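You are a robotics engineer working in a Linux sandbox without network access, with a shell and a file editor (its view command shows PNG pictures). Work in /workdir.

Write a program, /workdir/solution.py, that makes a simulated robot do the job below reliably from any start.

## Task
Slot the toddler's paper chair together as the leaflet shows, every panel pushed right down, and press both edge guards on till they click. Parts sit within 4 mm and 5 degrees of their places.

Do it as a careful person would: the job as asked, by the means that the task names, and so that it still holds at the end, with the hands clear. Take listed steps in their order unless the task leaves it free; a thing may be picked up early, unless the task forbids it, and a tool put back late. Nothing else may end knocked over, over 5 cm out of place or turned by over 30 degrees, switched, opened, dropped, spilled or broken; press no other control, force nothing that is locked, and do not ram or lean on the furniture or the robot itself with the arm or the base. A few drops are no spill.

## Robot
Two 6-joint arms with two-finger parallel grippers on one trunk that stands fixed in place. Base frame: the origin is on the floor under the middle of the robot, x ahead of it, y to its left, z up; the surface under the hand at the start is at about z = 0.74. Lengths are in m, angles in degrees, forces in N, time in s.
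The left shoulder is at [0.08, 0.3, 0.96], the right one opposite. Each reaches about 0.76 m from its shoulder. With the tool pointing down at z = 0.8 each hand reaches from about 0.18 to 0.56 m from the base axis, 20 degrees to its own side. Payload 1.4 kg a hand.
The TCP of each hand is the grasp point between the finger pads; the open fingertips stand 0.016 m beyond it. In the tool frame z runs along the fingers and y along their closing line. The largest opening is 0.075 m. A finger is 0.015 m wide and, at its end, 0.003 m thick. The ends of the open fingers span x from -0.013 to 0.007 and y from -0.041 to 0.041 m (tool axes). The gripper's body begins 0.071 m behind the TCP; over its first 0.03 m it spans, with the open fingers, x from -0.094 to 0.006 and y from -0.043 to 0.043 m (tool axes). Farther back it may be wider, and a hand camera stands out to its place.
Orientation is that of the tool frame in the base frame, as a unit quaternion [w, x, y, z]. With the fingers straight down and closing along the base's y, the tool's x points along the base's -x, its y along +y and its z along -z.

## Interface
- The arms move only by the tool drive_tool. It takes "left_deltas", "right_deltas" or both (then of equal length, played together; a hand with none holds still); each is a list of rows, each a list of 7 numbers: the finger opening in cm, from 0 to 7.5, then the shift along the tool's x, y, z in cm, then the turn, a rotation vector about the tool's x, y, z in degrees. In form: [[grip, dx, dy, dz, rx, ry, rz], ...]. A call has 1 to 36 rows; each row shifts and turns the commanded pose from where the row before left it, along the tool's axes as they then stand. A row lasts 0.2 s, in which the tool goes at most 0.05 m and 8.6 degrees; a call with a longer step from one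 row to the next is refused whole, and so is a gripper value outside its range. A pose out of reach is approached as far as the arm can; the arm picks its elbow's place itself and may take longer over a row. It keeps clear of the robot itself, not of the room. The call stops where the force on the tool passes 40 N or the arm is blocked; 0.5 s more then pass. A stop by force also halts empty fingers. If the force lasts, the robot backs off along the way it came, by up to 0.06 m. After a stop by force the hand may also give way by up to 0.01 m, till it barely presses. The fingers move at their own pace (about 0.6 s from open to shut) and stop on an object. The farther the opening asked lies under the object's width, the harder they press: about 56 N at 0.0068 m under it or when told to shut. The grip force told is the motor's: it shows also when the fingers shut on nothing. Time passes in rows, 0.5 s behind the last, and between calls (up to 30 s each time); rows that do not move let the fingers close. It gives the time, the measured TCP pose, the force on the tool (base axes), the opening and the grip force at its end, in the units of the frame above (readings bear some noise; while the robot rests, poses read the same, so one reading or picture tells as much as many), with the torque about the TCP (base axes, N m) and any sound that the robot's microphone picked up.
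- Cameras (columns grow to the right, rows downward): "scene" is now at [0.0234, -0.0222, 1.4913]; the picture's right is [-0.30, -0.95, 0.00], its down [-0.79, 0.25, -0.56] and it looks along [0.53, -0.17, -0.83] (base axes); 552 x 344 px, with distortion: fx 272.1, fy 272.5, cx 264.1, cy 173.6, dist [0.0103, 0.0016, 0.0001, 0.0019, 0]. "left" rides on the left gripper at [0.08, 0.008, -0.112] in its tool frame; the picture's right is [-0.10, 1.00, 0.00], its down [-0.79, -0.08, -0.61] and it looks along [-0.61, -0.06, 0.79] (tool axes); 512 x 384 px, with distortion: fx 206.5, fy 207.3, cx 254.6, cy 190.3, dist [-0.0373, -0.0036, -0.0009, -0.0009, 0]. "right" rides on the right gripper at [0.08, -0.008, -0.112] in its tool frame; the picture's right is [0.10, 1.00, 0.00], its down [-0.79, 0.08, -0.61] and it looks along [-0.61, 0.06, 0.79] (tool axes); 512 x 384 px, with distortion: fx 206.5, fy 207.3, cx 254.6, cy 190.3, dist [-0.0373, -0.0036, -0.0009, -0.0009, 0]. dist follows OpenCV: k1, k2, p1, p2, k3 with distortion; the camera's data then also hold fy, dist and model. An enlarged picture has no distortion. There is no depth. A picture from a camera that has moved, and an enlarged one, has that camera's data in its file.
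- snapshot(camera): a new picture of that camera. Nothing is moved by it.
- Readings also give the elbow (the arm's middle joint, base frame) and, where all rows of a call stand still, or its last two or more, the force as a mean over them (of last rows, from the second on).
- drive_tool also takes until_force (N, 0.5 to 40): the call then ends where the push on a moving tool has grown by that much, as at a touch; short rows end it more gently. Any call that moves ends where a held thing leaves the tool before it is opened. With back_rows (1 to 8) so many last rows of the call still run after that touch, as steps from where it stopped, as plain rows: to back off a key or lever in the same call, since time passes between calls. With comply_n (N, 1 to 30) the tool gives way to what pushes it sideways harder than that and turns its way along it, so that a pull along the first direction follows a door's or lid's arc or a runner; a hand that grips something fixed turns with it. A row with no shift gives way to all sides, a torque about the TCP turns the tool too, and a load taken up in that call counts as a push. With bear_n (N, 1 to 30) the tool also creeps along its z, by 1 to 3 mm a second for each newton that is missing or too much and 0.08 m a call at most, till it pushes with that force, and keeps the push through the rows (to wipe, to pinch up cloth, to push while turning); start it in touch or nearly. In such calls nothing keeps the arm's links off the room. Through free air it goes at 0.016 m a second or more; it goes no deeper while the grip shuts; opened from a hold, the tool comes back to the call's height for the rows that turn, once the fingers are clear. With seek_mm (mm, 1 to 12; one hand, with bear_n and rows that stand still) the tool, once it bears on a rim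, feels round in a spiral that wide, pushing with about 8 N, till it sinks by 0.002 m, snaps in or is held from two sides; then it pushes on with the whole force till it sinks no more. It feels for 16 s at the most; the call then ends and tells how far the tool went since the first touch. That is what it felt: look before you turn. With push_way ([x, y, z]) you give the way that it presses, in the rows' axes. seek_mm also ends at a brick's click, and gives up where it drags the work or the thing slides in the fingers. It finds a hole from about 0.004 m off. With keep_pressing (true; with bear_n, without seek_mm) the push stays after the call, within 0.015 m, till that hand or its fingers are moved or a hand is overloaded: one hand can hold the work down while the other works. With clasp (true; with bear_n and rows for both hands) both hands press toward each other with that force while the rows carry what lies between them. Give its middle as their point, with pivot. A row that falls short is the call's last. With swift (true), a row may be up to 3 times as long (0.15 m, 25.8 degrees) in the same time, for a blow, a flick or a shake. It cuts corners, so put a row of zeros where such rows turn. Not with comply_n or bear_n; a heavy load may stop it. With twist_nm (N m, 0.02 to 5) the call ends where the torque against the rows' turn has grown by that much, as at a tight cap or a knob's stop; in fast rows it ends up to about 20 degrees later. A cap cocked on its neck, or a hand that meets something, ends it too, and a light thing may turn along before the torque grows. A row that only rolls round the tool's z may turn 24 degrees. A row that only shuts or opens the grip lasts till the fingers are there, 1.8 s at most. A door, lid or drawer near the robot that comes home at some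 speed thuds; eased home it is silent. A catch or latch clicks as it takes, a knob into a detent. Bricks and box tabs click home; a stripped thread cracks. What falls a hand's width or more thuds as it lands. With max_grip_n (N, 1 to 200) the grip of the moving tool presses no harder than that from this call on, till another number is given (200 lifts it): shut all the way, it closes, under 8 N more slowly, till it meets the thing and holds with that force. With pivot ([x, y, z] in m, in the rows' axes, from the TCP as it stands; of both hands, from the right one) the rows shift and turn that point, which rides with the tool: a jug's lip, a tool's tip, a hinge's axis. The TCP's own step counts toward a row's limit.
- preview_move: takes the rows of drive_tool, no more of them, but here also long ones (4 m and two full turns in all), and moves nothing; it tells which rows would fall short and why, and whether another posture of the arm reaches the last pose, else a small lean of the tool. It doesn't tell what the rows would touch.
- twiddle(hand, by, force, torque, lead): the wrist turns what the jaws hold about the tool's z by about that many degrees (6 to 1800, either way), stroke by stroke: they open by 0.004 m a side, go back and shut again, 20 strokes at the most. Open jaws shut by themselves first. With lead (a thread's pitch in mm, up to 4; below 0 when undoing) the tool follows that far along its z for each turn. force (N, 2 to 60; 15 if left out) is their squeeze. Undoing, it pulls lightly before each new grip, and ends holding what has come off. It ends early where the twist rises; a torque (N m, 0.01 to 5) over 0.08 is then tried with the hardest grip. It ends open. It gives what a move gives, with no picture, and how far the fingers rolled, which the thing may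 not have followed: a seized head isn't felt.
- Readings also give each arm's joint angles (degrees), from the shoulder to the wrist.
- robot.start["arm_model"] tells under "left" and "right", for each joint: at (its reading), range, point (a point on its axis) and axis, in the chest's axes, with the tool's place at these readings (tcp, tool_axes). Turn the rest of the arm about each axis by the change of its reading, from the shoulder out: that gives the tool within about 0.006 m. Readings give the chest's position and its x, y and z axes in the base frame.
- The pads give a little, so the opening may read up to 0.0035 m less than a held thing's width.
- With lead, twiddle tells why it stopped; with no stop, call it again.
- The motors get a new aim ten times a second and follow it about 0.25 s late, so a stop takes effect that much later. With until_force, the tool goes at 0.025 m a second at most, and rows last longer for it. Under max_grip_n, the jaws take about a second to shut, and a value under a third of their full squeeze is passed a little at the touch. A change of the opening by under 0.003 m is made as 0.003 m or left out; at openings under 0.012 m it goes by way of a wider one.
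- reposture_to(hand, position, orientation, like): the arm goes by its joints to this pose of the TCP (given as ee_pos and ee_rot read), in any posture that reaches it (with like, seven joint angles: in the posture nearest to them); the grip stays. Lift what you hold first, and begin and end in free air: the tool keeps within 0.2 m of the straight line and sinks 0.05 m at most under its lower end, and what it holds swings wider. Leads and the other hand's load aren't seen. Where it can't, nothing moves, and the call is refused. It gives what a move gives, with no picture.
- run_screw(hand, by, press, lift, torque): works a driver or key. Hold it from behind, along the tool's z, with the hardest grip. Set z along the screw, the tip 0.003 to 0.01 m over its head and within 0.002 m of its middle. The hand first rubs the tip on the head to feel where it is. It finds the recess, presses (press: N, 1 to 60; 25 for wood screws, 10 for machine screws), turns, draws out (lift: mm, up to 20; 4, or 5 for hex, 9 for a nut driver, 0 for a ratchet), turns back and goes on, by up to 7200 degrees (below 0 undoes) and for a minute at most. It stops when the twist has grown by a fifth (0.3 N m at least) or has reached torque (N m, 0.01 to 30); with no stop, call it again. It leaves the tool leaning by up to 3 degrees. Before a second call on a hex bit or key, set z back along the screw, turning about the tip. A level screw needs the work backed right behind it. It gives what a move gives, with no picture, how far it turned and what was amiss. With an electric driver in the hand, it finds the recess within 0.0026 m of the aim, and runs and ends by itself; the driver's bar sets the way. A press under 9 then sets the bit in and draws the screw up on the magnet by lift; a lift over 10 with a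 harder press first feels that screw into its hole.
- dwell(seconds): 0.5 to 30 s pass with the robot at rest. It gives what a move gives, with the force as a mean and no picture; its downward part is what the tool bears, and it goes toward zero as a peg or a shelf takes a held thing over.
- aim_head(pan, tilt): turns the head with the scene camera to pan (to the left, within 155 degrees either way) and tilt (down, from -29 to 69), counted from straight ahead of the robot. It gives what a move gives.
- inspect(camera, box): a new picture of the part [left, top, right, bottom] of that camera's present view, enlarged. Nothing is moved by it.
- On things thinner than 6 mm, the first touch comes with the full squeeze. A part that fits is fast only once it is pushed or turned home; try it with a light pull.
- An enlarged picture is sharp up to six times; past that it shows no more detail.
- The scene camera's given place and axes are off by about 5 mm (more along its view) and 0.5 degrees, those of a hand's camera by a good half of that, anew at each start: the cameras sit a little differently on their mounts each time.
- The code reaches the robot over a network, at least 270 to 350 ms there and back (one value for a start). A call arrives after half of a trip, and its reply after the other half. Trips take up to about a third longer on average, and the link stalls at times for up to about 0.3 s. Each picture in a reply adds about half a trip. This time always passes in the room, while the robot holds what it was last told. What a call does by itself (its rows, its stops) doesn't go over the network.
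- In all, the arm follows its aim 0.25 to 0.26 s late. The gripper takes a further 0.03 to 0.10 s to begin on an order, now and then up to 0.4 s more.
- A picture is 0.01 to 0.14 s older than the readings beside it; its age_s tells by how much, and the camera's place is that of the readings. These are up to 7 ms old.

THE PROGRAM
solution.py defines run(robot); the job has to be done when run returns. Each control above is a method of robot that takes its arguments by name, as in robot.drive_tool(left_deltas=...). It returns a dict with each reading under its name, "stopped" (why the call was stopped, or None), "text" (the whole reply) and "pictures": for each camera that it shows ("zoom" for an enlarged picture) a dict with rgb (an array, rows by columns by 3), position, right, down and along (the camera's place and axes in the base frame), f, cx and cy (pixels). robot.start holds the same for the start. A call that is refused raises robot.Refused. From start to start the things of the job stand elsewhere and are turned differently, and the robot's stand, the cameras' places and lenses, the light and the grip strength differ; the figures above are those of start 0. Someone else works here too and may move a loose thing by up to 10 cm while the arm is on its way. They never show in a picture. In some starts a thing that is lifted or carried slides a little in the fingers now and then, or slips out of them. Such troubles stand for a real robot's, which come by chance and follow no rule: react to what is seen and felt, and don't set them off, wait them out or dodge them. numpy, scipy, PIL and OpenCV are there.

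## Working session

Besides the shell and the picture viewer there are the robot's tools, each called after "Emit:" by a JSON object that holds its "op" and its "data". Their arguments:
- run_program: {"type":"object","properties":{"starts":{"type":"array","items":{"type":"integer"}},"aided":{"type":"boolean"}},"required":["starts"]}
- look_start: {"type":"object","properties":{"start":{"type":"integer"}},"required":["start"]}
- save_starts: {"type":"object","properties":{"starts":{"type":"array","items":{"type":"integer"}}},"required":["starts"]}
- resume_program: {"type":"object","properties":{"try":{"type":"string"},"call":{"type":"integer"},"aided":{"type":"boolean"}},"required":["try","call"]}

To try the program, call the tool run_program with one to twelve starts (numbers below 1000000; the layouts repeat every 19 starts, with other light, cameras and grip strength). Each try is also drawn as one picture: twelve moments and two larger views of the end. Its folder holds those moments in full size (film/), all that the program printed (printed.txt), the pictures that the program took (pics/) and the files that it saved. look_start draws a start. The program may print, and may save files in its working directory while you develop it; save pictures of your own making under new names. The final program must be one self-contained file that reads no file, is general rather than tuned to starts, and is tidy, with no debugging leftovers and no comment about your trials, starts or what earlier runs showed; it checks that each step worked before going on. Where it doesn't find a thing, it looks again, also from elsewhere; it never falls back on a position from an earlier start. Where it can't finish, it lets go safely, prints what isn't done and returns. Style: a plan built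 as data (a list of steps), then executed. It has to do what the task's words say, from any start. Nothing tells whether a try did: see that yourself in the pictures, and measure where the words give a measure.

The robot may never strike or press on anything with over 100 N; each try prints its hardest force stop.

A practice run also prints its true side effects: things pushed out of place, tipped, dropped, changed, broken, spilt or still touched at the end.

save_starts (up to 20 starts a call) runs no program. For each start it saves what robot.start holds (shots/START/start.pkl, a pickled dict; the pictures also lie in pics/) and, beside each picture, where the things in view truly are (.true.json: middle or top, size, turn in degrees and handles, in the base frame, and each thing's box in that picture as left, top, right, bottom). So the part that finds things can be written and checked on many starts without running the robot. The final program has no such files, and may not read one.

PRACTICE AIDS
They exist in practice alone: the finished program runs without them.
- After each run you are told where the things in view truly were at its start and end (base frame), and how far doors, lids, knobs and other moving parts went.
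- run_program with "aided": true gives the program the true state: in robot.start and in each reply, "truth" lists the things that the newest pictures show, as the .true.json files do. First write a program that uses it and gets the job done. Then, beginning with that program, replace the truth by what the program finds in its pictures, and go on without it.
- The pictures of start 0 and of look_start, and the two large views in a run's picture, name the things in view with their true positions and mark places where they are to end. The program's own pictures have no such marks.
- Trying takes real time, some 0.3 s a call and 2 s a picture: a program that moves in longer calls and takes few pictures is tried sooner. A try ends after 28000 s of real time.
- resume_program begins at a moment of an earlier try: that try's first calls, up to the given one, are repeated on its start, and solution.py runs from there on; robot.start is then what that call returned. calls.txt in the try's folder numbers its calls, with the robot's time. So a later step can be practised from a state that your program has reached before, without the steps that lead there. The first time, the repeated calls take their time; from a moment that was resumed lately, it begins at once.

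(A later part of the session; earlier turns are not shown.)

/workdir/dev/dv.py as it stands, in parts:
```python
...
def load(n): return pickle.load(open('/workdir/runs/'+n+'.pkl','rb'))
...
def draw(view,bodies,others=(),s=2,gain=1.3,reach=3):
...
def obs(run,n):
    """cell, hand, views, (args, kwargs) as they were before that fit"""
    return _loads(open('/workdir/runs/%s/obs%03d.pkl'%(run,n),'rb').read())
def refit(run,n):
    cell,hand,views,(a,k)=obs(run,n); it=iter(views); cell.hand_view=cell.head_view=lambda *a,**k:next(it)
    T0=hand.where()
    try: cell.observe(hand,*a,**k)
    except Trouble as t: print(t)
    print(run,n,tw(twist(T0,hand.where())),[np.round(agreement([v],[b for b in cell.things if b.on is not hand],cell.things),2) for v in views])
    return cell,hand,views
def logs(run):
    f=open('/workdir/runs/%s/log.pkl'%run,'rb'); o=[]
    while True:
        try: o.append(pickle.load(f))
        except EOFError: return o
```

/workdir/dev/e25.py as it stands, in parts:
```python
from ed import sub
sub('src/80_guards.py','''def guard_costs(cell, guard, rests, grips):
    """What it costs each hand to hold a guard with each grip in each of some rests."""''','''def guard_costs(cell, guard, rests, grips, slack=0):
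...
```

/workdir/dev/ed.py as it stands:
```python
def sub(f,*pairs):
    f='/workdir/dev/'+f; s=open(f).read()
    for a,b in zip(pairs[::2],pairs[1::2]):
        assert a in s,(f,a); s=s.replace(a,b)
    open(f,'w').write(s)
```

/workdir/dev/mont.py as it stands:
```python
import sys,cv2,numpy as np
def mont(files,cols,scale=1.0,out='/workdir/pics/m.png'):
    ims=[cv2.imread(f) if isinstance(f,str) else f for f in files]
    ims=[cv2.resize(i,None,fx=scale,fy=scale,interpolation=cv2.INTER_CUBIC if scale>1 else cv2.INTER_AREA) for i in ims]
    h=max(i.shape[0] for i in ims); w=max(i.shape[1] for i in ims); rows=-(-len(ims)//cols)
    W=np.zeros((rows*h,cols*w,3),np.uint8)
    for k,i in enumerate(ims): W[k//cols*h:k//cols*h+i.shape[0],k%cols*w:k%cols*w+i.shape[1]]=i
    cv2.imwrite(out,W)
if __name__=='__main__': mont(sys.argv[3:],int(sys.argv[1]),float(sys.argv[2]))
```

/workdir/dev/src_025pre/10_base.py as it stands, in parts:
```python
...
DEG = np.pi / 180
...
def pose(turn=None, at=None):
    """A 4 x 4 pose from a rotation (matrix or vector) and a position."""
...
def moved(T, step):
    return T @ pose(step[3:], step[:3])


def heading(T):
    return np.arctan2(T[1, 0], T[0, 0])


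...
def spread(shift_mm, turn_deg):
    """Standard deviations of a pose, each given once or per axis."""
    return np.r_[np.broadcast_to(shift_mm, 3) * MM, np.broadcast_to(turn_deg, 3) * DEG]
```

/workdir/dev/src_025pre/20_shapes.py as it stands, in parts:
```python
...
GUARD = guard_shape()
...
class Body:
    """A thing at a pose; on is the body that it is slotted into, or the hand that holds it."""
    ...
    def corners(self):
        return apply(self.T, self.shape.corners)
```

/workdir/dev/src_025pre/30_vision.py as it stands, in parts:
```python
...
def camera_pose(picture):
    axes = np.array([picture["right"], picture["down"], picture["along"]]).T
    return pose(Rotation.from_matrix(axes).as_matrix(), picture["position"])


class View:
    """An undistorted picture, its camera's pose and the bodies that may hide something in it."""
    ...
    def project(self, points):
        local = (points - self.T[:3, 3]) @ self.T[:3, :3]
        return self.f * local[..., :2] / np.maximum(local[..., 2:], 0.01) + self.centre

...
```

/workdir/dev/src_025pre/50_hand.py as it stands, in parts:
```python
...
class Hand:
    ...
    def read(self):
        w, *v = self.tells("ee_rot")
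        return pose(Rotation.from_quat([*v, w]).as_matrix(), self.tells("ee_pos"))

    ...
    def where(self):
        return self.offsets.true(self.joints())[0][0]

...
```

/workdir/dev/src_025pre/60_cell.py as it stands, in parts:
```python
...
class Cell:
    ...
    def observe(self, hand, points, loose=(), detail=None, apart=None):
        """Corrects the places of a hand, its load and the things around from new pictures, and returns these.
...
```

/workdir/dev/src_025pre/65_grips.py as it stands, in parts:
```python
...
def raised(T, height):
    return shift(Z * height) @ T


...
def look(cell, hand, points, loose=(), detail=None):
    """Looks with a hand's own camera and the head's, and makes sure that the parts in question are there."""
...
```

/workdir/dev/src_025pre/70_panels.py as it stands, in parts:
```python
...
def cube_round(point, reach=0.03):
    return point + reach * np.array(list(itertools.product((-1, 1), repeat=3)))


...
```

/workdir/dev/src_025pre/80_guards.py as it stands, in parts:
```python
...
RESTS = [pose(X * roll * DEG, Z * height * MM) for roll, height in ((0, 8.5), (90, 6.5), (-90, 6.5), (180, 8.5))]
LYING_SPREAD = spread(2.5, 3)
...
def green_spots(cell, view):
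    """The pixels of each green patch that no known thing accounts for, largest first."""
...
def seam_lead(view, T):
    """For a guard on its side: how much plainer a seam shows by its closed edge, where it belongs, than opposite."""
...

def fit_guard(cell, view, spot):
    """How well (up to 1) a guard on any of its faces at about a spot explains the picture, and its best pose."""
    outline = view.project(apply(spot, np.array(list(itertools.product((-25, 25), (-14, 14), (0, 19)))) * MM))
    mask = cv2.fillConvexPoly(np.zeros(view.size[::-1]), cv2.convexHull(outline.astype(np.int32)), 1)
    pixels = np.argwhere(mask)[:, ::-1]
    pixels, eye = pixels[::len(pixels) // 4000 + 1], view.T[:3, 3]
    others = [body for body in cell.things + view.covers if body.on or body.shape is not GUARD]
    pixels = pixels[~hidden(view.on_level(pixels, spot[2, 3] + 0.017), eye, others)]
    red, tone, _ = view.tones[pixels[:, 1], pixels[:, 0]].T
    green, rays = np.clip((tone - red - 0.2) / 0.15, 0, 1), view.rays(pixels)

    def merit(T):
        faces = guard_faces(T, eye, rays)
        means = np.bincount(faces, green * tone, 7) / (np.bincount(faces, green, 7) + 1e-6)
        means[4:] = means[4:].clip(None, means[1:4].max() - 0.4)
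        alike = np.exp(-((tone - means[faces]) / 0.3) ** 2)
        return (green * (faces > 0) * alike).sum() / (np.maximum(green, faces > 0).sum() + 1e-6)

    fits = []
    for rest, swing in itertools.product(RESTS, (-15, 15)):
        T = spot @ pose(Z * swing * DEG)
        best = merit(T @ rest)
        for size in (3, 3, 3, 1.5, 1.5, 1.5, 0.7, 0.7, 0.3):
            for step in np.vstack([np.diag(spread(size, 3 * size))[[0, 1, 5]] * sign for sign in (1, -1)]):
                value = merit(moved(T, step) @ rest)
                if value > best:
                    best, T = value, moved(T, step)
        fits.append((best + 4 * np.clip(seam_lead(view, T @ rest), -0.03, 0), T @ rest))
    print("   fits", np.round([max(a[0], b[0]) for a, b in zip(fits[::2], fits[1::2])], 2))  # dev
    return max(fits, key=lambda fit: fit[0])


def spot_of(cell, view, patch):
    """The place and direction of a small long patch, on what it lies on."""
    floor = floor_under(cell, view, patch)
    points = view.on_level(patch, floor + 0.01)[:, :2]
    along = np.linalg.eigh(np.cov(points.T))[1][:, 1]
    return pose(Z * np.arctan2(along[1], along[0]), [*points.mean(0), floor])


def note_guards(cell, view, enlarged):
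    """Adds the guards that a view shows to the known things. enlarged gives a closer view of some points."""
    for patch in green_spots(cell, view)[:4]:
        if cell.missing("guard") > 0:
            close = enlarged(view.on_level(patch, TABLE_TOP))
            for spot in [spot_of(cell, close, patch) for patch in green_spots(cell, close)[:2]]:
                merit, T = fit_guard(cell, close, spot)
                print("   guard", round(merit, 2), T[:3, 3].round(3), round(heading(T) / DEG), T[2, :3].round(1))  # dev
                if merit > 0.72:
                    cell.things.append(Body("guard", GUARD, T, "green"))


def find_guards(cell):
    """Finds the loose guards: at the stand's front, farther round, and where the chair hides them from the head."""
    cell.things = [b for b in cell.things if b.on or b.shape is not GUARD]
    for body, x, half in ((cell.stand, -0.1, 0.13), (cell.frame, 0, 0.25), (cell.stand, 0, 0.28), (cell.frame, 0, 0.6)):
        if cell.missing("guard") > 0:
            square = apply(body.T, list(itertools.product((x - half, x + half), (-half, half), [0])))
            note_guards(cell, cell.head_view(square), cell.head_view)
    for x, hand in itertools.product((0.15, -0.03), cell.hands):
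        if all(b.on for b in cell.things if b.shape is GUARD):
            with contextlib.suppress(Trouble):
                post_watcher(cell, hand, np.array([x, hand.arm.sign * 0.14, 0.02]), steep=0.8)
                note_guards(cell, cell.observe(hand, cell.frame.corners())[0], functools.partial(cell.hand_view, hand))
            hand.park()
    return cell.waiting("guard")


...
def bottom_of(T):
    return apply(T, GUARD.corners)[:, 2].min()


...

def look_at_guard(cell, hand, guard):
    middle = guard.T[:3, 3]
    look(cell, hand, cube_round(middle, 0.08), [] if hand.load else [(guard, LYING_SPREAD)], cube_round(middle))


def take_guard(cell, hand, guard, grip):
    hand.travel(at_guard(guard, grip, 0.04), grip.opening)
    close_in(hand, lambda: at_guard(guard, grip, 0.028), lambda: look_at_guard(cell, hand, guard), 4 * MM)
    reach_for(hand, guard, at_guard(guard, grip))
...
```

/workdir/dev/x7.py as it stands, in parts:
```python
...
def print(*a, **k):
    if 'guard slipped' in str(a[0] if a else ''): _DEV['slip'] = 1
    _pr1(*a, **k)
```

```bash
cd /workdir/dev; python3 - <<'E'
from ed import sub
sub('src/80_guards.py',
'''def fit_guard(cell, view, spot):
    """How well (up to 1) a guard on any of its faces at about a spot explains the picture, and its best pose."""''',
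'''def fit_guard(cell, view, spot, leans):
    """How well (up to 1) a guard on any of its faces at about a spot explains the picture, and its best pose.

    leans are the angles (degrees) to try by which one end of it may be propped up.
    """''',
'''    fits = []
    for rest, swing in itertools.product(RESTS, (-15, 15)):
        T = spot @ pose(Z * swing * DEG)
        best = merit(T @ rest)
        for size in (3, 3, 3, 1.5, 1.5, 1.5, 0.7, 0.7, 0.3):
            for step in np.vstack([np.diag(spread(size, 3 * size))[[0, 1, 5]] * sign for sign in (1, -1)]):
                value = merit(moved(T, step) @ rest)
                if value > best:
                    best, T = value, moved(T, step)
        fits.append((best + 4 * np.clip(seam_lead(view, T @ rest), -0.03, 0), T @ rest))
''',
'''    def grounded(T):
        return raised(T, spot[2, 3] - bottom_of(T))

    fits = []
    for rest, swing, lean in itertools.product(RESTS, (-15, 15), leans):
        T = spot @ pose(Z * swing * DEG) @ pose(Y * lean * DEG)
        best, ways = merit(grounded(T @ rest)), [0, 1, 3, 4, 5] if lean else [0, 1, 5]
        for size in (3, 3, 3, 1.5, 1.5, 1.5, 0.7, 0.7, 0.3):
            for step in np.vstack([np.diag(spread(size, 3 * size))[ways] * sign for sign in (1, -1)]):
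                value = merit(grounded(moved(T, step) @ rest))
                if value > best:
                    best, T = value, moved(T, step)
        T = grounded(T @ rest)
        fits.append((best + 4 * np.clip(seam_lead(view, T), -0.03, 0), T))
''')
E
cat > t93.py <<'E'
from dv import *
cell,hand,views,(a,k)=obs('024_start152',825)
d='/workdir/runs/024_start152/pics/'
def view_of(n,fix):
    j=json.load(open(d+n+'.json')); 
    return j
print(view_of('868_zoom',0))
import inspect
print(open('src/30_vision.py').read()[:2600])
E
python3 t93.py
```

```text
{'position': [0.0304, 0.0001, 1.4954], 'right': [0.0014, -1.0, 0.0], 'down': [-0.7976, -0.0011, -0.6032], 'along': [0.6032, 0.0008, -0.7976], 'f': 1353.1, 'cx': 624.8, 'cy': -125.4, 'age_s': 0.049}
# ---------------------------------------------------------------- fitting outlines to pictures

DIRECTIONS = 12
COLOURS = {  # log red / green, log green / blue, and how far each may be off
    "brown": (0.17, 0.28, 0.11, 0.14), "red": (0.58, 0.62, 0.22, 0.3), "yellow": (0.2, 1.0, 0.18, 0.35),
    "green": (-0.5, 0.37, 0.2, 0.2), "grey": (0.0, -0.03, 0.07, 0.1)}


def camera_pose(picture):
    axes = np.array([picture["right"], picture["down"], picture["along"]]).T
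    return pose(Rotation.from_matrix(axes).as_matrix(), picture["position"])


class View:
    """An undistorted picture, its camera's pose and the bodies that may hide something in it."""

    def __init__(self, picture, T, covers=()):
        self.T, self.covers = T, list(covers)
        self.f, self.centre = picture["f"], np.array([picture["cx"], picture["cy"]])
        self.rgb = picture["rgb"]
        if "dist" in picture:
            lens = np.array([[self.f, 0, picture["cx"]], [0, picture["fy"], picture["cy"]], [0, 0, 1]])
            even = lens.copy()
            even[1, 1] = self.f
            self.rgb = cv2.undistort(self.rgb, lens, np.array(picture["dist"]), None, even)
        self.size = np.array(self.rgb.shape[1::-1])
        self.tones = cv2.GaussianBlur(np.log(self.rgb.astype(np.float32) + 12), (0, 0), 0.8)
        self.maps = {}

    def project(self, points):
        local = (points - self.T[:3, 3]) @ self.T[:3, :3]
        return self.f * local[..., :2] / np.maximum(local[..., 2:], 0.01) + self.centre

    def rays(self, pixels):
        slopes = (np.reshape(pixels, (-1, 2)) - self.centre) / self.f
        return np.c_[slopes, np.ones(len(slopes))] @ self.T[:3, :3].T

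    def on_level(self, pixels, z):
        rays = self.rays(pixels)
        return self.T[:3, 3] + rays * (z - self.T[2, 3]) / rays[:, 2:]

    def box_round(self, points, most):
        """The part of the picture that shows these points, enlarged at most so many times."""
        pixels = self.project(points)
        half = self.size / 2 * np.clip(((np.ptp(pixels, axis=0) + 12) / self.size).max(), 1 / most, 1)
        middle = ((pixels.max(0) + pixels.min(0)) / 2).clip(half, self.size - half)
        return np.r_[middle - half, middle + half].astype(int).tolist()

    def holds(self, pixels, margin=3):
        return ((pixels > margin) & (pixels < self.size - 1 - margin)).all(-1)

    def colour_map(self, colour):
        if colour not in self.maps:
            warm, pale, warm_off, pale_off = COLOURS[colour]
            r, g, b = cv2.split(self.tones)
            unlike = ((r - g - warm) / warm_off) ** 2 + 
```

```bash
cd /workdir/dev; cat > t93.py <<'E'
from dv import *
d='/workdir/runs/024_start152/pics/'
def pic(n):
    j=json.load(open(d+n+'.json')); j['rgb']=cv2.imread(d+n+'.png')[...,::-1].copy(); return j
cell,hand,views=refit('024_start152',825)
L=logs('024_start152')
tr=[r[3]['truth'] for r in L if r[3].get('truth')][-1]
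print([t for t in tr if 'guard' in t['name']])
ims=[]
names=sorted(n[:-4] for n in os.listdir(d) if n.endswith('zoom.png') and int(n[:3])>=860)
for n in names:
    p=pic(n)
    if abs(p['position'][2]-1.495)<.01: v=View(p,camera_pose(p)@cell.head_fix,[])
    elif n=='883_zoom': v=View(p,hand.where()@hand.camera.T,[])
    else: continue
    if p['f']<500 or (p['f']<1500 and n!='883_zoom'): continue
    for patch in green_spots(cell,v)[:2]:
        spot=spot_of(cell,v,patch)
        for leans in ((0,),(-25,25)):
            t0=time.time(); m,T=fit_guard(cell,v,spot,leans)
            print(n,leans,round(m,2),T[:3,3].round(4),round(heading(T)/DEG),T[2,:3].round(2),'tilt',round(np.arccos(T[2,2])/DEG),round(time.time()-t0,1))
        im=draw(v,[Body('guard',GUARD,T,'green')],s=2); c=(v.project(T[:3,3])*2).astype(int)
        ims.append(im[max(0,c[1]-200):c[1]+200,max(0,c[0]-200):c[0]+200])
mont(ims[:6],3)
E
python3 t93.py 2>&1 | cut -c1-400
```

```text
024_start152 825 -0.4 -0.2 -1.0 0.0 -0.2 -0.0 [array([  0.85, 735.  ]), array([   0.88, 1364.  ])]
[{'name': 'edge guard', 'centre': [0.547, -0.201, 1.081], 'size': [0.013, 0.036, 0.017], 'yaw': 95.0, 'tilt': 0, 'foot_top_z': [1.072, 1.089]}, {'name': 'edge guard', 'centre': [0.368, 0.206, 0.765], 'size': [0.013, 0.036, 0.017], 'yaw': 111.0, 'tilt': 151, 'foot_top_z': [0.749, 0.781]}]
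Traceback (most recent call last):
  File "/workdir/dev/t93.py", line 24, in <module>
    mont(ims[:6],3)
    ~~~~^^^^^^^^^^^
  File "/workdir/dev/mont.py", line 5, in mont
    h=max(i.shape[0] for i in ims); w=max(i.shape[1] for i in ims); rows=-(-len(ims)//cols)
ValueError: max() iterable argument is empty
```

```bash
cd /workdir/dev; for n in 860 861 862 863 864 865 866 867 868 869 870 873 874 882 883; do f=../runs/024_start152/pics/${n}_zoom.json; [ -f $f ] && python3 -c "
import json;j=json.load(open('$f'));print($n,j['position'],j['f'])"; done; python3 - <<'E'
from dv import *
cell,hand,views,_=obs('024_start152',825)
print([(b.name,b.on and getattr(b.on,'name',None),b.T[:3,3].round(3)) for b in cell.things if b.shape is GUARD])
E
```

```text
860 [0.0304, 0.0001, 1.4954] 480.1
861 [0.0304, 0.0001, 1.4954] 787.8
862 [0.0304, 0.0001, 1.4954] 830.5
863 [0.0304, 0.0001, 1.4954] 1350.2
864 [0.0304, 0.0001, 1.4954] 1351.9
865 [0.0304, 0.0001, 1.4954] 511.0
866 [0.0304, 0.0001, 1.4954] 1350.2
867 [0.0304, 0.0001, 1.4954] 461.2
868 [0.0304, 0.0001, 1.4954] 1353.1
869 [0.0304, 0.0001, 1.4954] 229.1
870 [0.0304, 0.0001, 1.4954] 1351.9
873 [0.0304, 0.0001, 1.4954] 486.0
874 [0.5297, 0.253, 0.9992] 455.4
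882 [0.0304, 0.0001, 1.4954] 486.0
883 [0.3461, 0.2333, 0.9578] 453.6
[('guard', 'frame', array([ 0.544, -0.204,  1.08 ]))]
```

```bash
cd /workdir/dev; sed -i "s/p\['f'\]<1500/p['f']<1300/; s/if p\['f'\]<500 or /if /" t93.py; python3 t93.py 2>&1 | cut -c1-200 | tail -22
```

```text
   fits [0.45 0.45 0.39 0.39 0.27 0.28 0.68 0.6 ]
864_zoom (-25, 25) 0.68 [0.364 0.204 0.766] -160 [-0.56  0.05 -0.83] tilt 146 1.6
   fits [0.44 0.39 0.26 0.64]
866_zoom (0,) 0.64 [0.369 0.207 0.757] -157 [ 0.  0. -1.] tilt 180 0.5
   fits [0.46 0.47 0.39 0.39 0.28 0.28 0.68 0.69]
866_zoom (-25, 25) 0.69 [0.367 0.206 0.763] -159 [-0.36 -0.   -0.93] tilt 159 1.6
   fits [0.44 0.38 0.26 0.64]
868_zoom (0,) 0.64 [0.369 0.207 0.757] -158 [ 0.  0. -1.] tilt 180 0.5
   fits [0.47 0.49 0.39 0.39 0.27 0.27 0.68 0.64]
868_zoom (-25, 25) 0.68 [0.366 0.206 0.764] -159 [-0.37  0.05 -0.93] tilt 158 1.7
   fits [0.44 0.38 0.26 0.64]
868_zoom (0,) 0.64 [0.369 0.207 0.757] -158 [ 0.  0. -1.] tilt 180 0.5
   fits [0.45 0.44 0.39 0.39 0.31 0.34 0.57 0.54]
868_zoom (-25, 25) 0.57 [0.366 0.203 0.764] -159 [-0.38 -0.2  -0.9 ] tilt 155 1.6
   fits [0.44 0.39 0.27 0.64]
870_zoom (0,) 0.64 [0.368 0.207 0.757] -158 [ 0.  0. -1.] tilt 180 0.5
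   fits [0.45 0.46 0.39 0.4  0.28 0.28 0.67 0.68]
870_zoom (-25, 25) 0.68 [0.367 0.206 0.762] -158 [-0.28  0.02 -0.96] tilt 164 1.6
   fits [0.48 0.41 0.4  0.72]
883_zoom (0,) 0.72 [0.368 0.205 0.757] -163 [ 0.  0. -1.] tilt 180 0.7
   fits [0.55 0.59 0.43 0.33 0.42 0.42 0.8  0.86]
883_zoom (-25, 25) 0.86 [0.365 0.205 0.765] -159 [-0.49 -0.04 -0.87] tilt 150 2.5
```

View /workdir/pics/m.png

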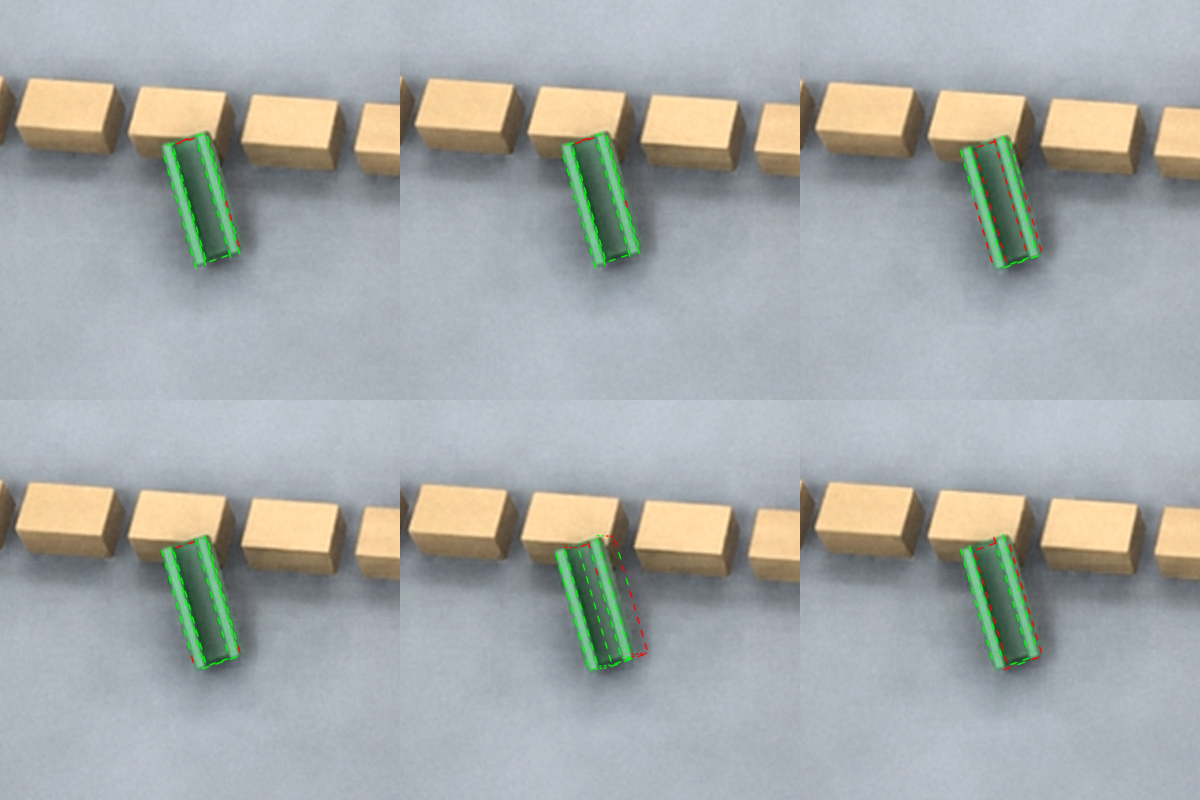

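```bash
cd /workdir/dev; python3 - <<'E'
from ed import sub
sub('src/80_guards.py',
'''        fits.append((best + 4 * np.clip(seam_lead(view, T), -0.03, 0), T))
''','''        fits.append((best + 4 * np.clip(seam_lead(view, T), -0.03, 0) - 0.05 * bool(lean), T))
''',
'''def note_guards(cell, view, enlarged):''','''def note_guards(cell, view, enlarged, leans=(0,)):''',
'''fit_guard(cell, close, spot)''','''fit_guard(cell, close, spot, leans)''',
'''                note_guards(cell, cell.observe(hand, cell.frame.corners())[0], functools.partial(cell.hand_view, hand))
''','''                view = cell.observe(hand, cell.frame.corners())[0]
                note_guards(cell, view, functools.partial(cell.hand_view, hand), (0, -25, 25))
''',
'''def look_at_guard(cell, hand, guard):
    middle = guard.T[:3, 3]
    look(cell, hand, cube_round(middle, 0.08), [] if hand.load else [(guard, LYING_SPREAD)], cube_round(middle))
''','''def look_at_guard(cell, hand, guard):
    """Looks at a guard that lies before a hand or is held in it; a held one shows too little of itself to be judged."""
    middle = guard.T[:3, 3]
    if hand.load:
        cell.observe(hand, cube_round(middle, 0.08), (), cube_round(middle))
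    else:
        look(cell, hand, cube_round(middle, 0.08), [(guard, LYING_SPREAD)], cube_round(middle))
''')
E
grep -n -B25 -A14 "no clear way" ../runs/024_start152/notes.txt | cut -c1-210; cat src/50_hand.py
```

```text
230-obs 460 l hand 0.7 -1.1 0.3 0.4 0.0 0.2 | hold  | all 0.84/686 0.88/483 part 0.84/93 0.91/113 | fr 0.8 -1.7 
231-obs 463 l hand -0.6 0.3 0.1 -0.0 -0.1 -0.0 | hold  | all 0.85/648 0.87/474 part 0.82/85 0.90/104 | fr 0.4 -1.1 
232-red slat: the red slat slipped out of the left hand
233-call 467 drive_tool ['stopped in row 1 (left hand): the held thing left the tool; the commanded pose is now the measured one']
234-   found frame 0.91
235-   found stand 0.81
236-   glimpsed red slat 45 [0.408 0.371 0.758]
237-   watch left [-44. 161. 235.] [-26.  19.  96.  42.  69. -61.] 3.3 20
238-obs 476 l hand 2.6 -0.9 -1.6 0.4 -0.3 -0.5 | hold  | all 0.83/709 0.89/493 part 0.00/0 0.00/0 | fr -0.8 -0.6
239-   fallen red slat 108 0.96/188 [0.409 0.372 0.756] 3 [-0.   -0.86 -0.51]
240-   edge grip 12.0
241-   meeting right 90 150 [ 0.3  -0.06  1.06] first [-60.   0. -28.] [0. 0. 1.] 6 6.7 second [45.  0. 12.] [-0.42  0.   -0.91] False 40
242-obs 480 r hand -7.5 5.4 4.2 -1.3 0.6 0.4 | hold  | all 0.92/166 0.88/267 part 0.89/45 0.97/127 | fr 0.0 -0.0 
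243-obs 484 r hand 0.5 2.6 -0.4 -0.1 -0.1 0.1 | hold  | all 0.93/149 0.88/295 part 0.93/44 0.96/127 | fr 0.0 -0.0 
244-obs 490 r hand -1.9 1.0 -0.4 -0.1 -0.1 0.1 | hold  | all 0.89/124 0.85/260 part 0.93/42 0.93/86 | fr 0.0 -0.0 
245-obs 494 r hand -1.9 0.1 1.5 0.1 -0.0 -0.2 | hold -0.5 -0.3 0.2 -0.3 0.5 -0.1 | all 0.92/92 1.00/18 part 0.91/32 0.86/71 | fr -0.0 -0.0
246-   meeting right 90 150 [ 0.3  -0.06  1.06] first [-61.  -0. -28.] [0.01 0.01 1.  ] 6 6.7 second [45.  0. 12.] [-0.42  0.   -0.91] False 40
247-obs 497 r hand 1.7 2.0 -0.1 -0.1 0.4 -0.0 | hold 0.3 -0.6 -1.7 -0.1 0.3 -0.0 | all 0.91/465 0.87/916 part 0.78/32 0.85/120 | fr 0.6 0.5 0
248-obs 500 l hand 1.2 0.8 0.2 0.2 0.1 0.2 | hold  | all 0.83/341 0.86/754 part 0.55/91 0.87/120 | fr -0.1 0.1 
249-obs 503 l hand -0.3 -0.3 -0.2 0.2 -0.0 0.1 | hold  | all 0.86/263 0.86/683 part 0.68/77 0.87/120 | fr -0.0 0.0 
250-   meeting left 0 -165 [0.34 0.12 0.97] first [46.  0. 12.] [-0.42 -0.   -0.91] 6 2.1 second [1. 4. 0.] [-0.17 -0.98 -0.09] True 22
251-obs 512 l hand -1.2 4.3 0.4 0.1 -0.5 0.3 | hold -0.2 -0.1 0.2 -0.1 0.1 0.0 | all 0.84/694 0.91/343 part 0.82/34 0.00/0 | fr 0.0 0.0 0
252-obs 515 r hand 1.0 -3.3 2.8 0.1 -0.2 -0.1 | hold  | all 0.89/228 0.86/175 part 0.93/56 0.00/0 | fr -0.1 -0.1
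253-obs 519 r hand 0.1 -0.6 0.9 0.0 0.1 0.1 | hold  | all 0.92/279 0.84/122 part 0.96/55 0.00/0 | fr -0.1 -0.2
254-   watch left [ -3. 189.  98.] [  12.   -2.   95.   33.   33. -105.] 0.2 20
255:red slat: the right arm finds no clear way
256-   found frame 0.91
257-   found stand 0.82
258-   watch left [ -3. 189.  98.] [  12.   -2.   95.   32.   33. -104.] 0.6 20
259-obs 538 l hand 1.0 0.3 -2.3 -0.1 0.2 0.0 | hold  | all 0.71/1313 0.88/1135 part 0.35/48 0.49/65 | fr -0.2 0.0 
260-   guesses [0.84]
261-   measured 0.84 ['0.48/23', '0.81/37', '0.99/69']
262-obs 546 l hand -0.7 1.3 -0.7 0.0 0.1 -0.0 | hold  | all 0.75/1284 0.90/1057 part 0.27/64 0.81/75 | fr 0.0 0.0 -
263-   guesses [0.84]
264-   measured 0.84 ['0.30/20', '0.86/44', '0.97/73']
265-   lowered 72 [ 0.3 -0.6 76.4  0.3  0.2  0.1]
266-   lowered 52 [-0.6 -1.5 52.8  0.2  0.1  0.1]
267-   lowered 36 [-0.8  0.2 34.6 -0.1  0.   0.1]
268-   lowered 19 [ 0.5 -0.7 20.9 -0.2  0.  -0. ]
269-obs 555 l hand 0.3 -1.2 0.6 0.0 -0.1 -0.1 | hold  | all 0.67/1232 0.87/1002 part 0.38/112 0.85/84 | fr 0.0 -0.1 
# ---------------------------------------------------------------- hands

PARKED = np.array([-65.0, 10, 85, 70, 90, 0]) * DEG
STIFFNESS = np.array([80.0, 80, 80, 10, 10, 10])  # N m per radian
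ROW_SHIFT, ROW_TURN = 0.046, 8.0 * DEG


class Trouble(Exception):
    """A step did not go as it should."""


class Unclear(Trouble):
    """The pictures do not show what they should."""


class Missing(Trouble):
    """A part is not found."""


class Clicked(Exception):
    """A held guard has clicked on. Any further move of that hand would take the chair along."""


class Offsets:
    """Learns from pictures how the true joints and tool differ from their readings."""

    TOOL = spread(3, 0.4)

    def __init__(self, arm):
        self.arm, self.seen = arm, []
        self.postures, self.weights, self.tool = np.zeros((0, 6)), np.zeros((0, 6)), np.eye(4)

    def likeness(self, q, ages):
        apart = ((q[:, None] - self.postures) ** 2).sum(2)
        return DEG ** 2 * (2.0 ** 2 + 0.7 ** 2 * np.exp(-apart / 1.5) + 0.25 ** 2 * np.exp(-apart / 0.3 - ages / 2))

    def joints(self, q):
        q = np.atleast_2d(q)
        return self.likeness(q, np.arange(len(self.postures))[::-1]) @ self.weights

    def true(self, q):
        """True tool poses and joint places at joint readings."""
        T, joints = self.arm.forward(q + self.joints(q))
        return T @ self.tool, joints

    def reading(self, T):
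        """The joint readings at which the tool truly has these poses, and the room left to the limits."""
        true, room = self.arm.solve(T @ inverse(self.tool))
        q = true - self.joints(true - self.joints(true))
        return q, np.minimum(room, self.arm.solve(self.arm.forward(q)[0])[1])

    def doubt(self, T):
        """From 0 to 1: how unlike all postures seen so far the one for this pose is."""
        return np.linalg.norm(self.postures - self.reading(T)[0], axis=1).min(initial=1.2) / 1.2

    def learn(self, q, T, covariance):
        self.seen = self.seen[-39:] + [(q, T, covariance, self.arm.slopes(q))]
        postures, poses, covariances, slopes = (np.array(column) for column in zip(*self.seen))
        count = len(postures)
        self.postures, self.weights, self.tool = postures, np.zeros((count, 6)), np.eye(4)
        alike = self.likeness(postures, abs(np.arange(count)[:, None] - np.arange(count)))
        rows = slopes.reshape(-1, 6)
        gram = rows @ rows.T * np.kron(alike, np.ones((6, 6)))
        gram += np.kron(np.ones((count, count)), np.diag(self.TOOL ** 2))
        noise, pull = block_diag(*(covariances + np.diag(spread(0.3, 0.08) ** 2))), np.zeros((count, 6))
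        for _ in range(3):
            guess = self.arm.forward(postures + alike @ self.weights)[0] @ self.tool
            left = np.ravel([twist(A, B) for A, B in zip(guess, poses)]) - noise @ pull.ravel()
            pull += np.linalg.solve(gram + noise, left).reshape(count, 6)
            self.weights = np.einsum("nij,ni->nj", slopes, pull)
            self.tool = moved(np.eye(4), self.TOOL ** 2 * pull.sum(0))


class Hand:
    """An arm with its gripper and camera; hold is the pose of its load in the tool."""

    def __init__(self, cell, side):
        self.cell, self.side, self.arm = cell, side, Arm(cell.reading, side)
        self.offsets, self.random = Offsets(self.arm), np.random.default_rng(0)
        self.command, self.opening = self.read(), min(0.075, self.tells("opening"))
        self.load, self.hold, self.width, self.last_grip, self.watching = None, None, 0.0, None, None
        self.balked = []  # poses that the open fingers did not get to
        picture = cell.reading["pictures"][side]
        self.camera = View(picture, inverse(self.command) @ camera_pose(picture))

    def tells(self, name):
        return self.cell.reading[f"{self.side}_{name}"]

    def read(self):
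        w, *v = self.tells("ee_rot")
        return pose(Rotation.from_quat([*v, w]).as_matrix(), self.tells("ee_pos"))

    def joints(self):
        return self.arm.solve(self.read())[0][0]

    def where(self):
        return self.offsets.true(self.joints())[0][0]

    def align_camera(self):
        """Finds how the camera truly sits on the gripper, from where two of its pictures show the open fingers."""
        given, fingers = self.camera.T, Body("fingers", OPEN_FINGERS, np.eye(4))
        views = [self.camera, View(self.cell.call("snapshot", camera=self.side)["pictures"][self.side], given)]
        if match(Freedom(views, given, spread(2.7, 0.27)), views, [fingers], (), (1, 1.5), 0.8) < 0.65:
            self.camera.T = given
        print("   camera", self.side, (twist(given, self.camera.T) * [1e3, 1e3, 1e3, 57, 57, 57]).round(1), agreement(views, [fingers], ()))  # dev

    def take(self, part, hold):
        self.load, self.hold, self.width, part.on = part, hold, float(self.tells("opening")), self
        part.T = self.where() @ hold

    def bodies(self, q=None):
        """Gripper, camera and links at these joint readings, or where they are now."""
        q = self.joints() if q is None else q
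        T = self.offsets.true(q)[0][0]
        return [Body("hand", hand_shape(self.tells("opening")), T), Body("camera", CAMERA_BOOM, T),
                *self.arm.link_bodies(q + self.offsets.joints(q))]

    def bodies_at(self, *poses):
        return [body for q in self.offsets.reading(np.array(poses))[0] for body in self.bodies(q)]

    # ------------------------------------------------------------ moving

    def rows(self, postures):
        """Rows that lead the command through these joint readings, none of them too long."""
        rows = []
        for T in self.arm.forward(postures)[0]:
            for count in range(int(max(np.linalg.norm(twist(self.command, T).reshape(2, 3), axis=1)
                                       / [0.049, 8.5 * DEG])) + 1, 0, -1):
                step = twist(self.command, T) / count
                self.command = moved(self.command, step)
                rows.append([self.opening * 100, *(step[:3] * 100).tolist(), *(step[3:] / DEG).tolist()])
        return rows

    def play(self, postures, **options):
        """Moves through joint readings. Returns why the move was stopped, if it was."""
        start, rows, self.watching = self.command, self.rows(postures), None
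        for first in range(0, len(rows), 36):
            reply = self.cell.call("drive_tool", **{self.side + "_deltas": rows[first:first + 36]}, **options)
            if "row's line" in (reply["stopped"] or ""):
                way = twist(start, self.command)
                share = twist(start, self.read())[:3] @ way[:3] / max(way[:3] @ way[:3], 1e-9)
                self.command = moved(start, way * share.clip(0, 1))
                return reply["stopped"]
            if reply["stopped"] or "now the measured" in reply["text"] or "out of reach" in reply["text"]:
                self.command = self.read()
                return reply["stopped"] or "out of reach"
        return None

    def aim(self):
        return self.arm.solve(self.command)[0][0]

    def grip(self, opening, **options):
        self.opening = float(opening)
        self.play(self.aim(), **options)
        return self.tells("opening")

    def straight(self, T, speed=0.1, onward=False, **options):
        """Takes the tool along a line to a true pose; onward keeps the lead that the command has over it."""
        lead = (self.aim() - self.joints()) * onward
        start = self.offsets.true(self.aim() - lead)[0][0]
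        way = twist(start, T)
        count = int(max(np.linalg.norm(way[:3]) / speed * 5, np.linalg.norm(way[3:]) / ROW_TURN * 1.5)) + 1
        postures, room = self.offsets.reading(np.array([moved(start, way * k / count) for k in range(1, count + 1)]))
        if room.min() < -1:
            raise Trouble(f"the {self.side} arm cannot reach there")
        return self.play(postures + lead, **options)

    def leaning(self, q, force):
        """The command at which the joints' springs push the tool with a force."""
        true = q + self.offsets.joints(q)[0]
        return q + self.arm.slopes(true)[:3].T @ (force @ self.arm.forward(true)[0][0, :3, :3]) / STIFFNESS

    def push(self, force):
        """Pushes for a moment on something that holds the tool up."""
        way = np.linspace(self.aim(), self.leaning(self.joints(), force), 30)
        way = way[np.cumprod(self.arm.solve(self.arm.forward(way)[0])[1] > -1) > 0]
        way = np.linspace(way[0], way[-1], max(4, int(self.row_marks(way)[-1]) + 2))
        self.play(np.vstack([way[1:], way[::-1], way[0]]))

    def rise(self, height, **options):
        """Withdraws upward, slanting toward the chair's front as far as the arm's reach demands."""
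        ways = [share * height * (Z - slant * self.cell.frame.T[:3, 0])
                for share in (1, 0.6, 0.3) for slant in (0, 0.5, 1.2)]
        rooms = self.offsets.reading(np.array([shift(way) @ self.where() for way in ways]))[1]
        self.withdraw(ways[rooms.clip(None, 1).argmax()], **options)

    def withdraw(self, way, **options):
        """Shifts the tool till the readings show it, however hard the command pressed it against something."""
        goal = shift(way) @ self.where()
        for _ in range(3):
            if self.straight(goal, **options):
                return
            if (goal - self.where())[:3, 3] @ unit(way) < 0.012:
                return self.take_up_lag()
            self.command = self.read()

    def take_up_lag(self):
        """In free air the command cannot be far from the readings, whatever it was taken to be."""
        lag = twist(self.command, self.read())
        share = np.linalg.norm(lag * [1, 1, 1, 0.2, 0.2, 0.2]) / 0.012
        self.command = moved(self.command, lag * np.clip(share, 0.1, 1))

    def settle(self, T, within=1.0 * MM):
        """Makes up for the joints' friction till the readings put the tool at a true pose."""
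        goal = self.offsets.reading(T)[0][0]
        for _ in range(4):
            off = twist(self.where(), T)
            if np.linalg.norm(off * [1, 1, 0.5, 0.1, 0.1, 0.1]) < within:
                break
            self.play(self.aim() + goal - self.joints())

    def row_marks(self, postures):
        """How many rows it takes to each of these closely spaced joint readings."""
        T = self.arm.forward(postures)[0]
        turns = Rotation.from_matrix(T[:-1, :3, :3].transpose(0, 2, 1) @ T[1:, :3, :3]).magnitude()
        rows = np.max([np.linalg.norm(np.diff(T[:, :3, 3], axis=0), axis=1) / ROW_SHIFT, turns / ROW_TURN,
                       abs(np.diff(postures, axis=0)).max(1) / (10 * DEG)], axis=0)
        return np.r_[0, np.cumsum(rows)]

    def paced(self, corners):
        """Joint readings along a path, one per row, slow at its ends."""
        fine = np.vstack([np.linspace(a, b, 40) for a, b in zip(corners, corners[1:])])
        gone = self.row_marks(fine)
        steps = np.r_[0.5, np.ones(int(gone[-1])), 0.5]
        marks = np.cumsum(steps) * gone[-1] / steps.sum()
        return np.array([np.interp(marks, gone, joint) for joint in fine.T]).T

    def travel(self, goal, opening=None):
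        """Goes round everything to joint readings or to a true pose."""
        if goal.ndim == 2:
            (goal,), (room,) = self.offsets.reading(goal)
            if room < -1:
                raise Trouble(f"the {self.side} arm cannot reach there")
        self.opening = self.opening if opening is None else opening
        self.take_up_lag()
        stopped = self.play(self.paced(self.route(self.aim(), goal)))
        if stopped:
            raise Trouble(f"the {self.side} arm was stopped on its way: {stopped}")
        self.take_up_lag()

    def parked(self):
        return abs(self.aim() - PARKED).max() < 0.1

    def park(self):
        if not self.parked():
            self.travel(PARKED)

    # ------------------------------------------------------------ keeping clear

    def room(self, q, obstacles, balls):
        """How far links, and balls that ride on the tool, keep from the obstacles at these joint readings."""
        T, joints = self.offsets.true(q)
        links, radii = self.arm.link_balls(joints)
        riding = carried(T, balls)
        own = np.linalg.norm(riding[:, ::3, None] - links[:, None, :7], axis=3) - balls[::3, 3, None] - radii[:7]
        ahead = ((joints[:, 3] - joints[:, 0]) * unit(joints[:, 0] - self.arm.base)).sum(1)
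        return np.min([clearance(riding, balls[:, 3], obstacles), clearance(links, radii, obstacles),
                       own.min((1, 2)) + 0.01, ahead - 0.07], axis=0)

    def ease(self, *stations, slack=0):
        """For candidate tool poses at several stations, each given with an opening and its obstacles:
        the least room to limits (degrees) and obstacles (mm, plus slack). The fingertips may come closer."""
        least = np.full(len(stations[0][0]), 12.0)
        for poses, opening, obstacles in stations:
            q, room = self.offsets.reading(poses)
            least, balls = np.minimum(least, room), hand_balls(opening)
            balls[balls[:, 2] > -0.03, 3] -= 10 * MM
            hopeful = np.flatnonzero(least > -3)
            for some in np.array_split(hopeful, len(hopeful) // 100 + 1) if len(hopeful) else ():
                least[some] = np.minimum(least[some], self.room(q[some], obstacles, balls) / MM + slack)
        return least

    def route(self, start, goal, margin=0.09):
        """Corners of a short, low and clear path between two joint readings, with the load over the table if it can."""
        obstacles = self.cell.obstacles(self)
        balls = hand_balls(max(self.opening, self.tells("opening")))
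        if self.load:
            riding = self.load.shape.balls
            balls = np.vstack([balls, np.c_[apply(self.hold, riding[:, :3]), riding[:, 3]]])
        ends = np.array([start, goal])
        at_ends = self.room(ends, obstacles, balls) - 2 * MM

        def inland(q):
            """How far beyond the table's edge the middle of the load is, as far as that matters."""
            middles = self.offsets.true(q)[0] @ self.hold[:, 3] if self.load else np.ones((len(q), 1))
            return np.minimum(middles[:, 0] - self.cell.edge, margin)

        def reached(a, b):
            """The last clear posture on the way from a to b."""
            q = np.linspace(a, b, int(np.linalg.norm((b - a) * [1, 1, 1, 0.7, 0.6, 0.4]) / 0.04) + 2)
            needed = (at_ends + 0.03 * np.linalg.norm(q[:, None] - ends, axis=2)).min(1).clip(None, 0.03)
            needed[inland(q) < inland(ends).min() - 0.02] = np.inf
            for first in range(0, len(q), 10):
                blocked = self.room(q[first:first + 10], obstacles, balls) < needed[first:first + 10]
                if blocked.any():
                    return q[max(0, first + blocked.argmax() - 1)]
            return b

        def clear(path):
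            return all(reached(a, b) is b for a, b in zip(path, path[1:]))

        if clear([start, goal]):
            return [start, goal]
        path = explore(self.arm, start, goal, reached, self.random)
        if path:
            return shortened(self.arm, path, clear)
        if self.load and margin > 0:
            return self.route(start, goal, -1)
        raise Trouble(f"the {self.side} arm finds no clear way")


def explore(arm, start, goal, reached, random):
    """A clear path, found by two trees that grow toward each other."""
    def grow(tree, toward):
        path = min(tree, key=lambda p: np.linalg.norm(p[-1] - toward))
        end = reached(path[-1], toward)
        if end is toward or np.linalg.norm(end - path[-1]) > 0.05:
            path = path + [end]
            tree.append(path)
        return path

    trees, level = [[[start]], [[goal]]], arm.forward([start, goal])[0][:, 2, 3].max()
    for turn in range(600):
        between = start + (goal - start) * random.uniform(-0.1, 1.1)
        targets = (between + random.normal(size=(30, 6)) * min(0.7, 0.15 + turn / 150)).clip(*arm.span)
        heights = arm.forward(targets)[0][:, 2, 3] - level
        near = grow(trees[turn % 2], targets[abs(heights - random.uniform(0, 0.04 + 0.002 * turn)).argmin()])
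        far = grow(trees[1 - turn % 2], near[-1])
        if far[-1] is near[-1]:
            return (near + far[-2::-1])[::-1 if turn % 2 else 1]
    return None


def shortened(arm, path, clear):
    """A path with stretches of it replaced by shorter and lower ones that are clear, too."""
    random = np.random.default_rng(0)

    def cost(corners):
        q = np.vstack([np.linspace(a, b, 8) for a, b in zip(corners, corners[1:])])
        steps = np.diff(np.c_[arm.forward(q)[0][:, :3, 3] * [1, 1, 2], 0.1 * q], axis=0)
        return np.linalg.norm(steps, axis=1).sum() + 0.01 * len(corners)

    for _ in range(150):
        marks = np.sort(random.uniform(-0.5, len(path) - 0.5, 2)).clip(0, len(path) - 1)
        a, b = np.array([np.interp(marks, range(len(path)), joint) for joint in np.transpose(path)]).T
        aside = random.normal(size=(random.integers(2), 6)) * random.uniform(0, 0.25) * np.linalg.norm(b - a)
        stretch = [a, *((a + b) / 2 + aside).clip(*arm.span), b]
        trial = path[:int(np.ceil(marks[0]))] + stretch + path[int(marks[1]) + 1:]
        if cost(trial) < cost(path) and clear(stretch):
            path = trial
    return path
```

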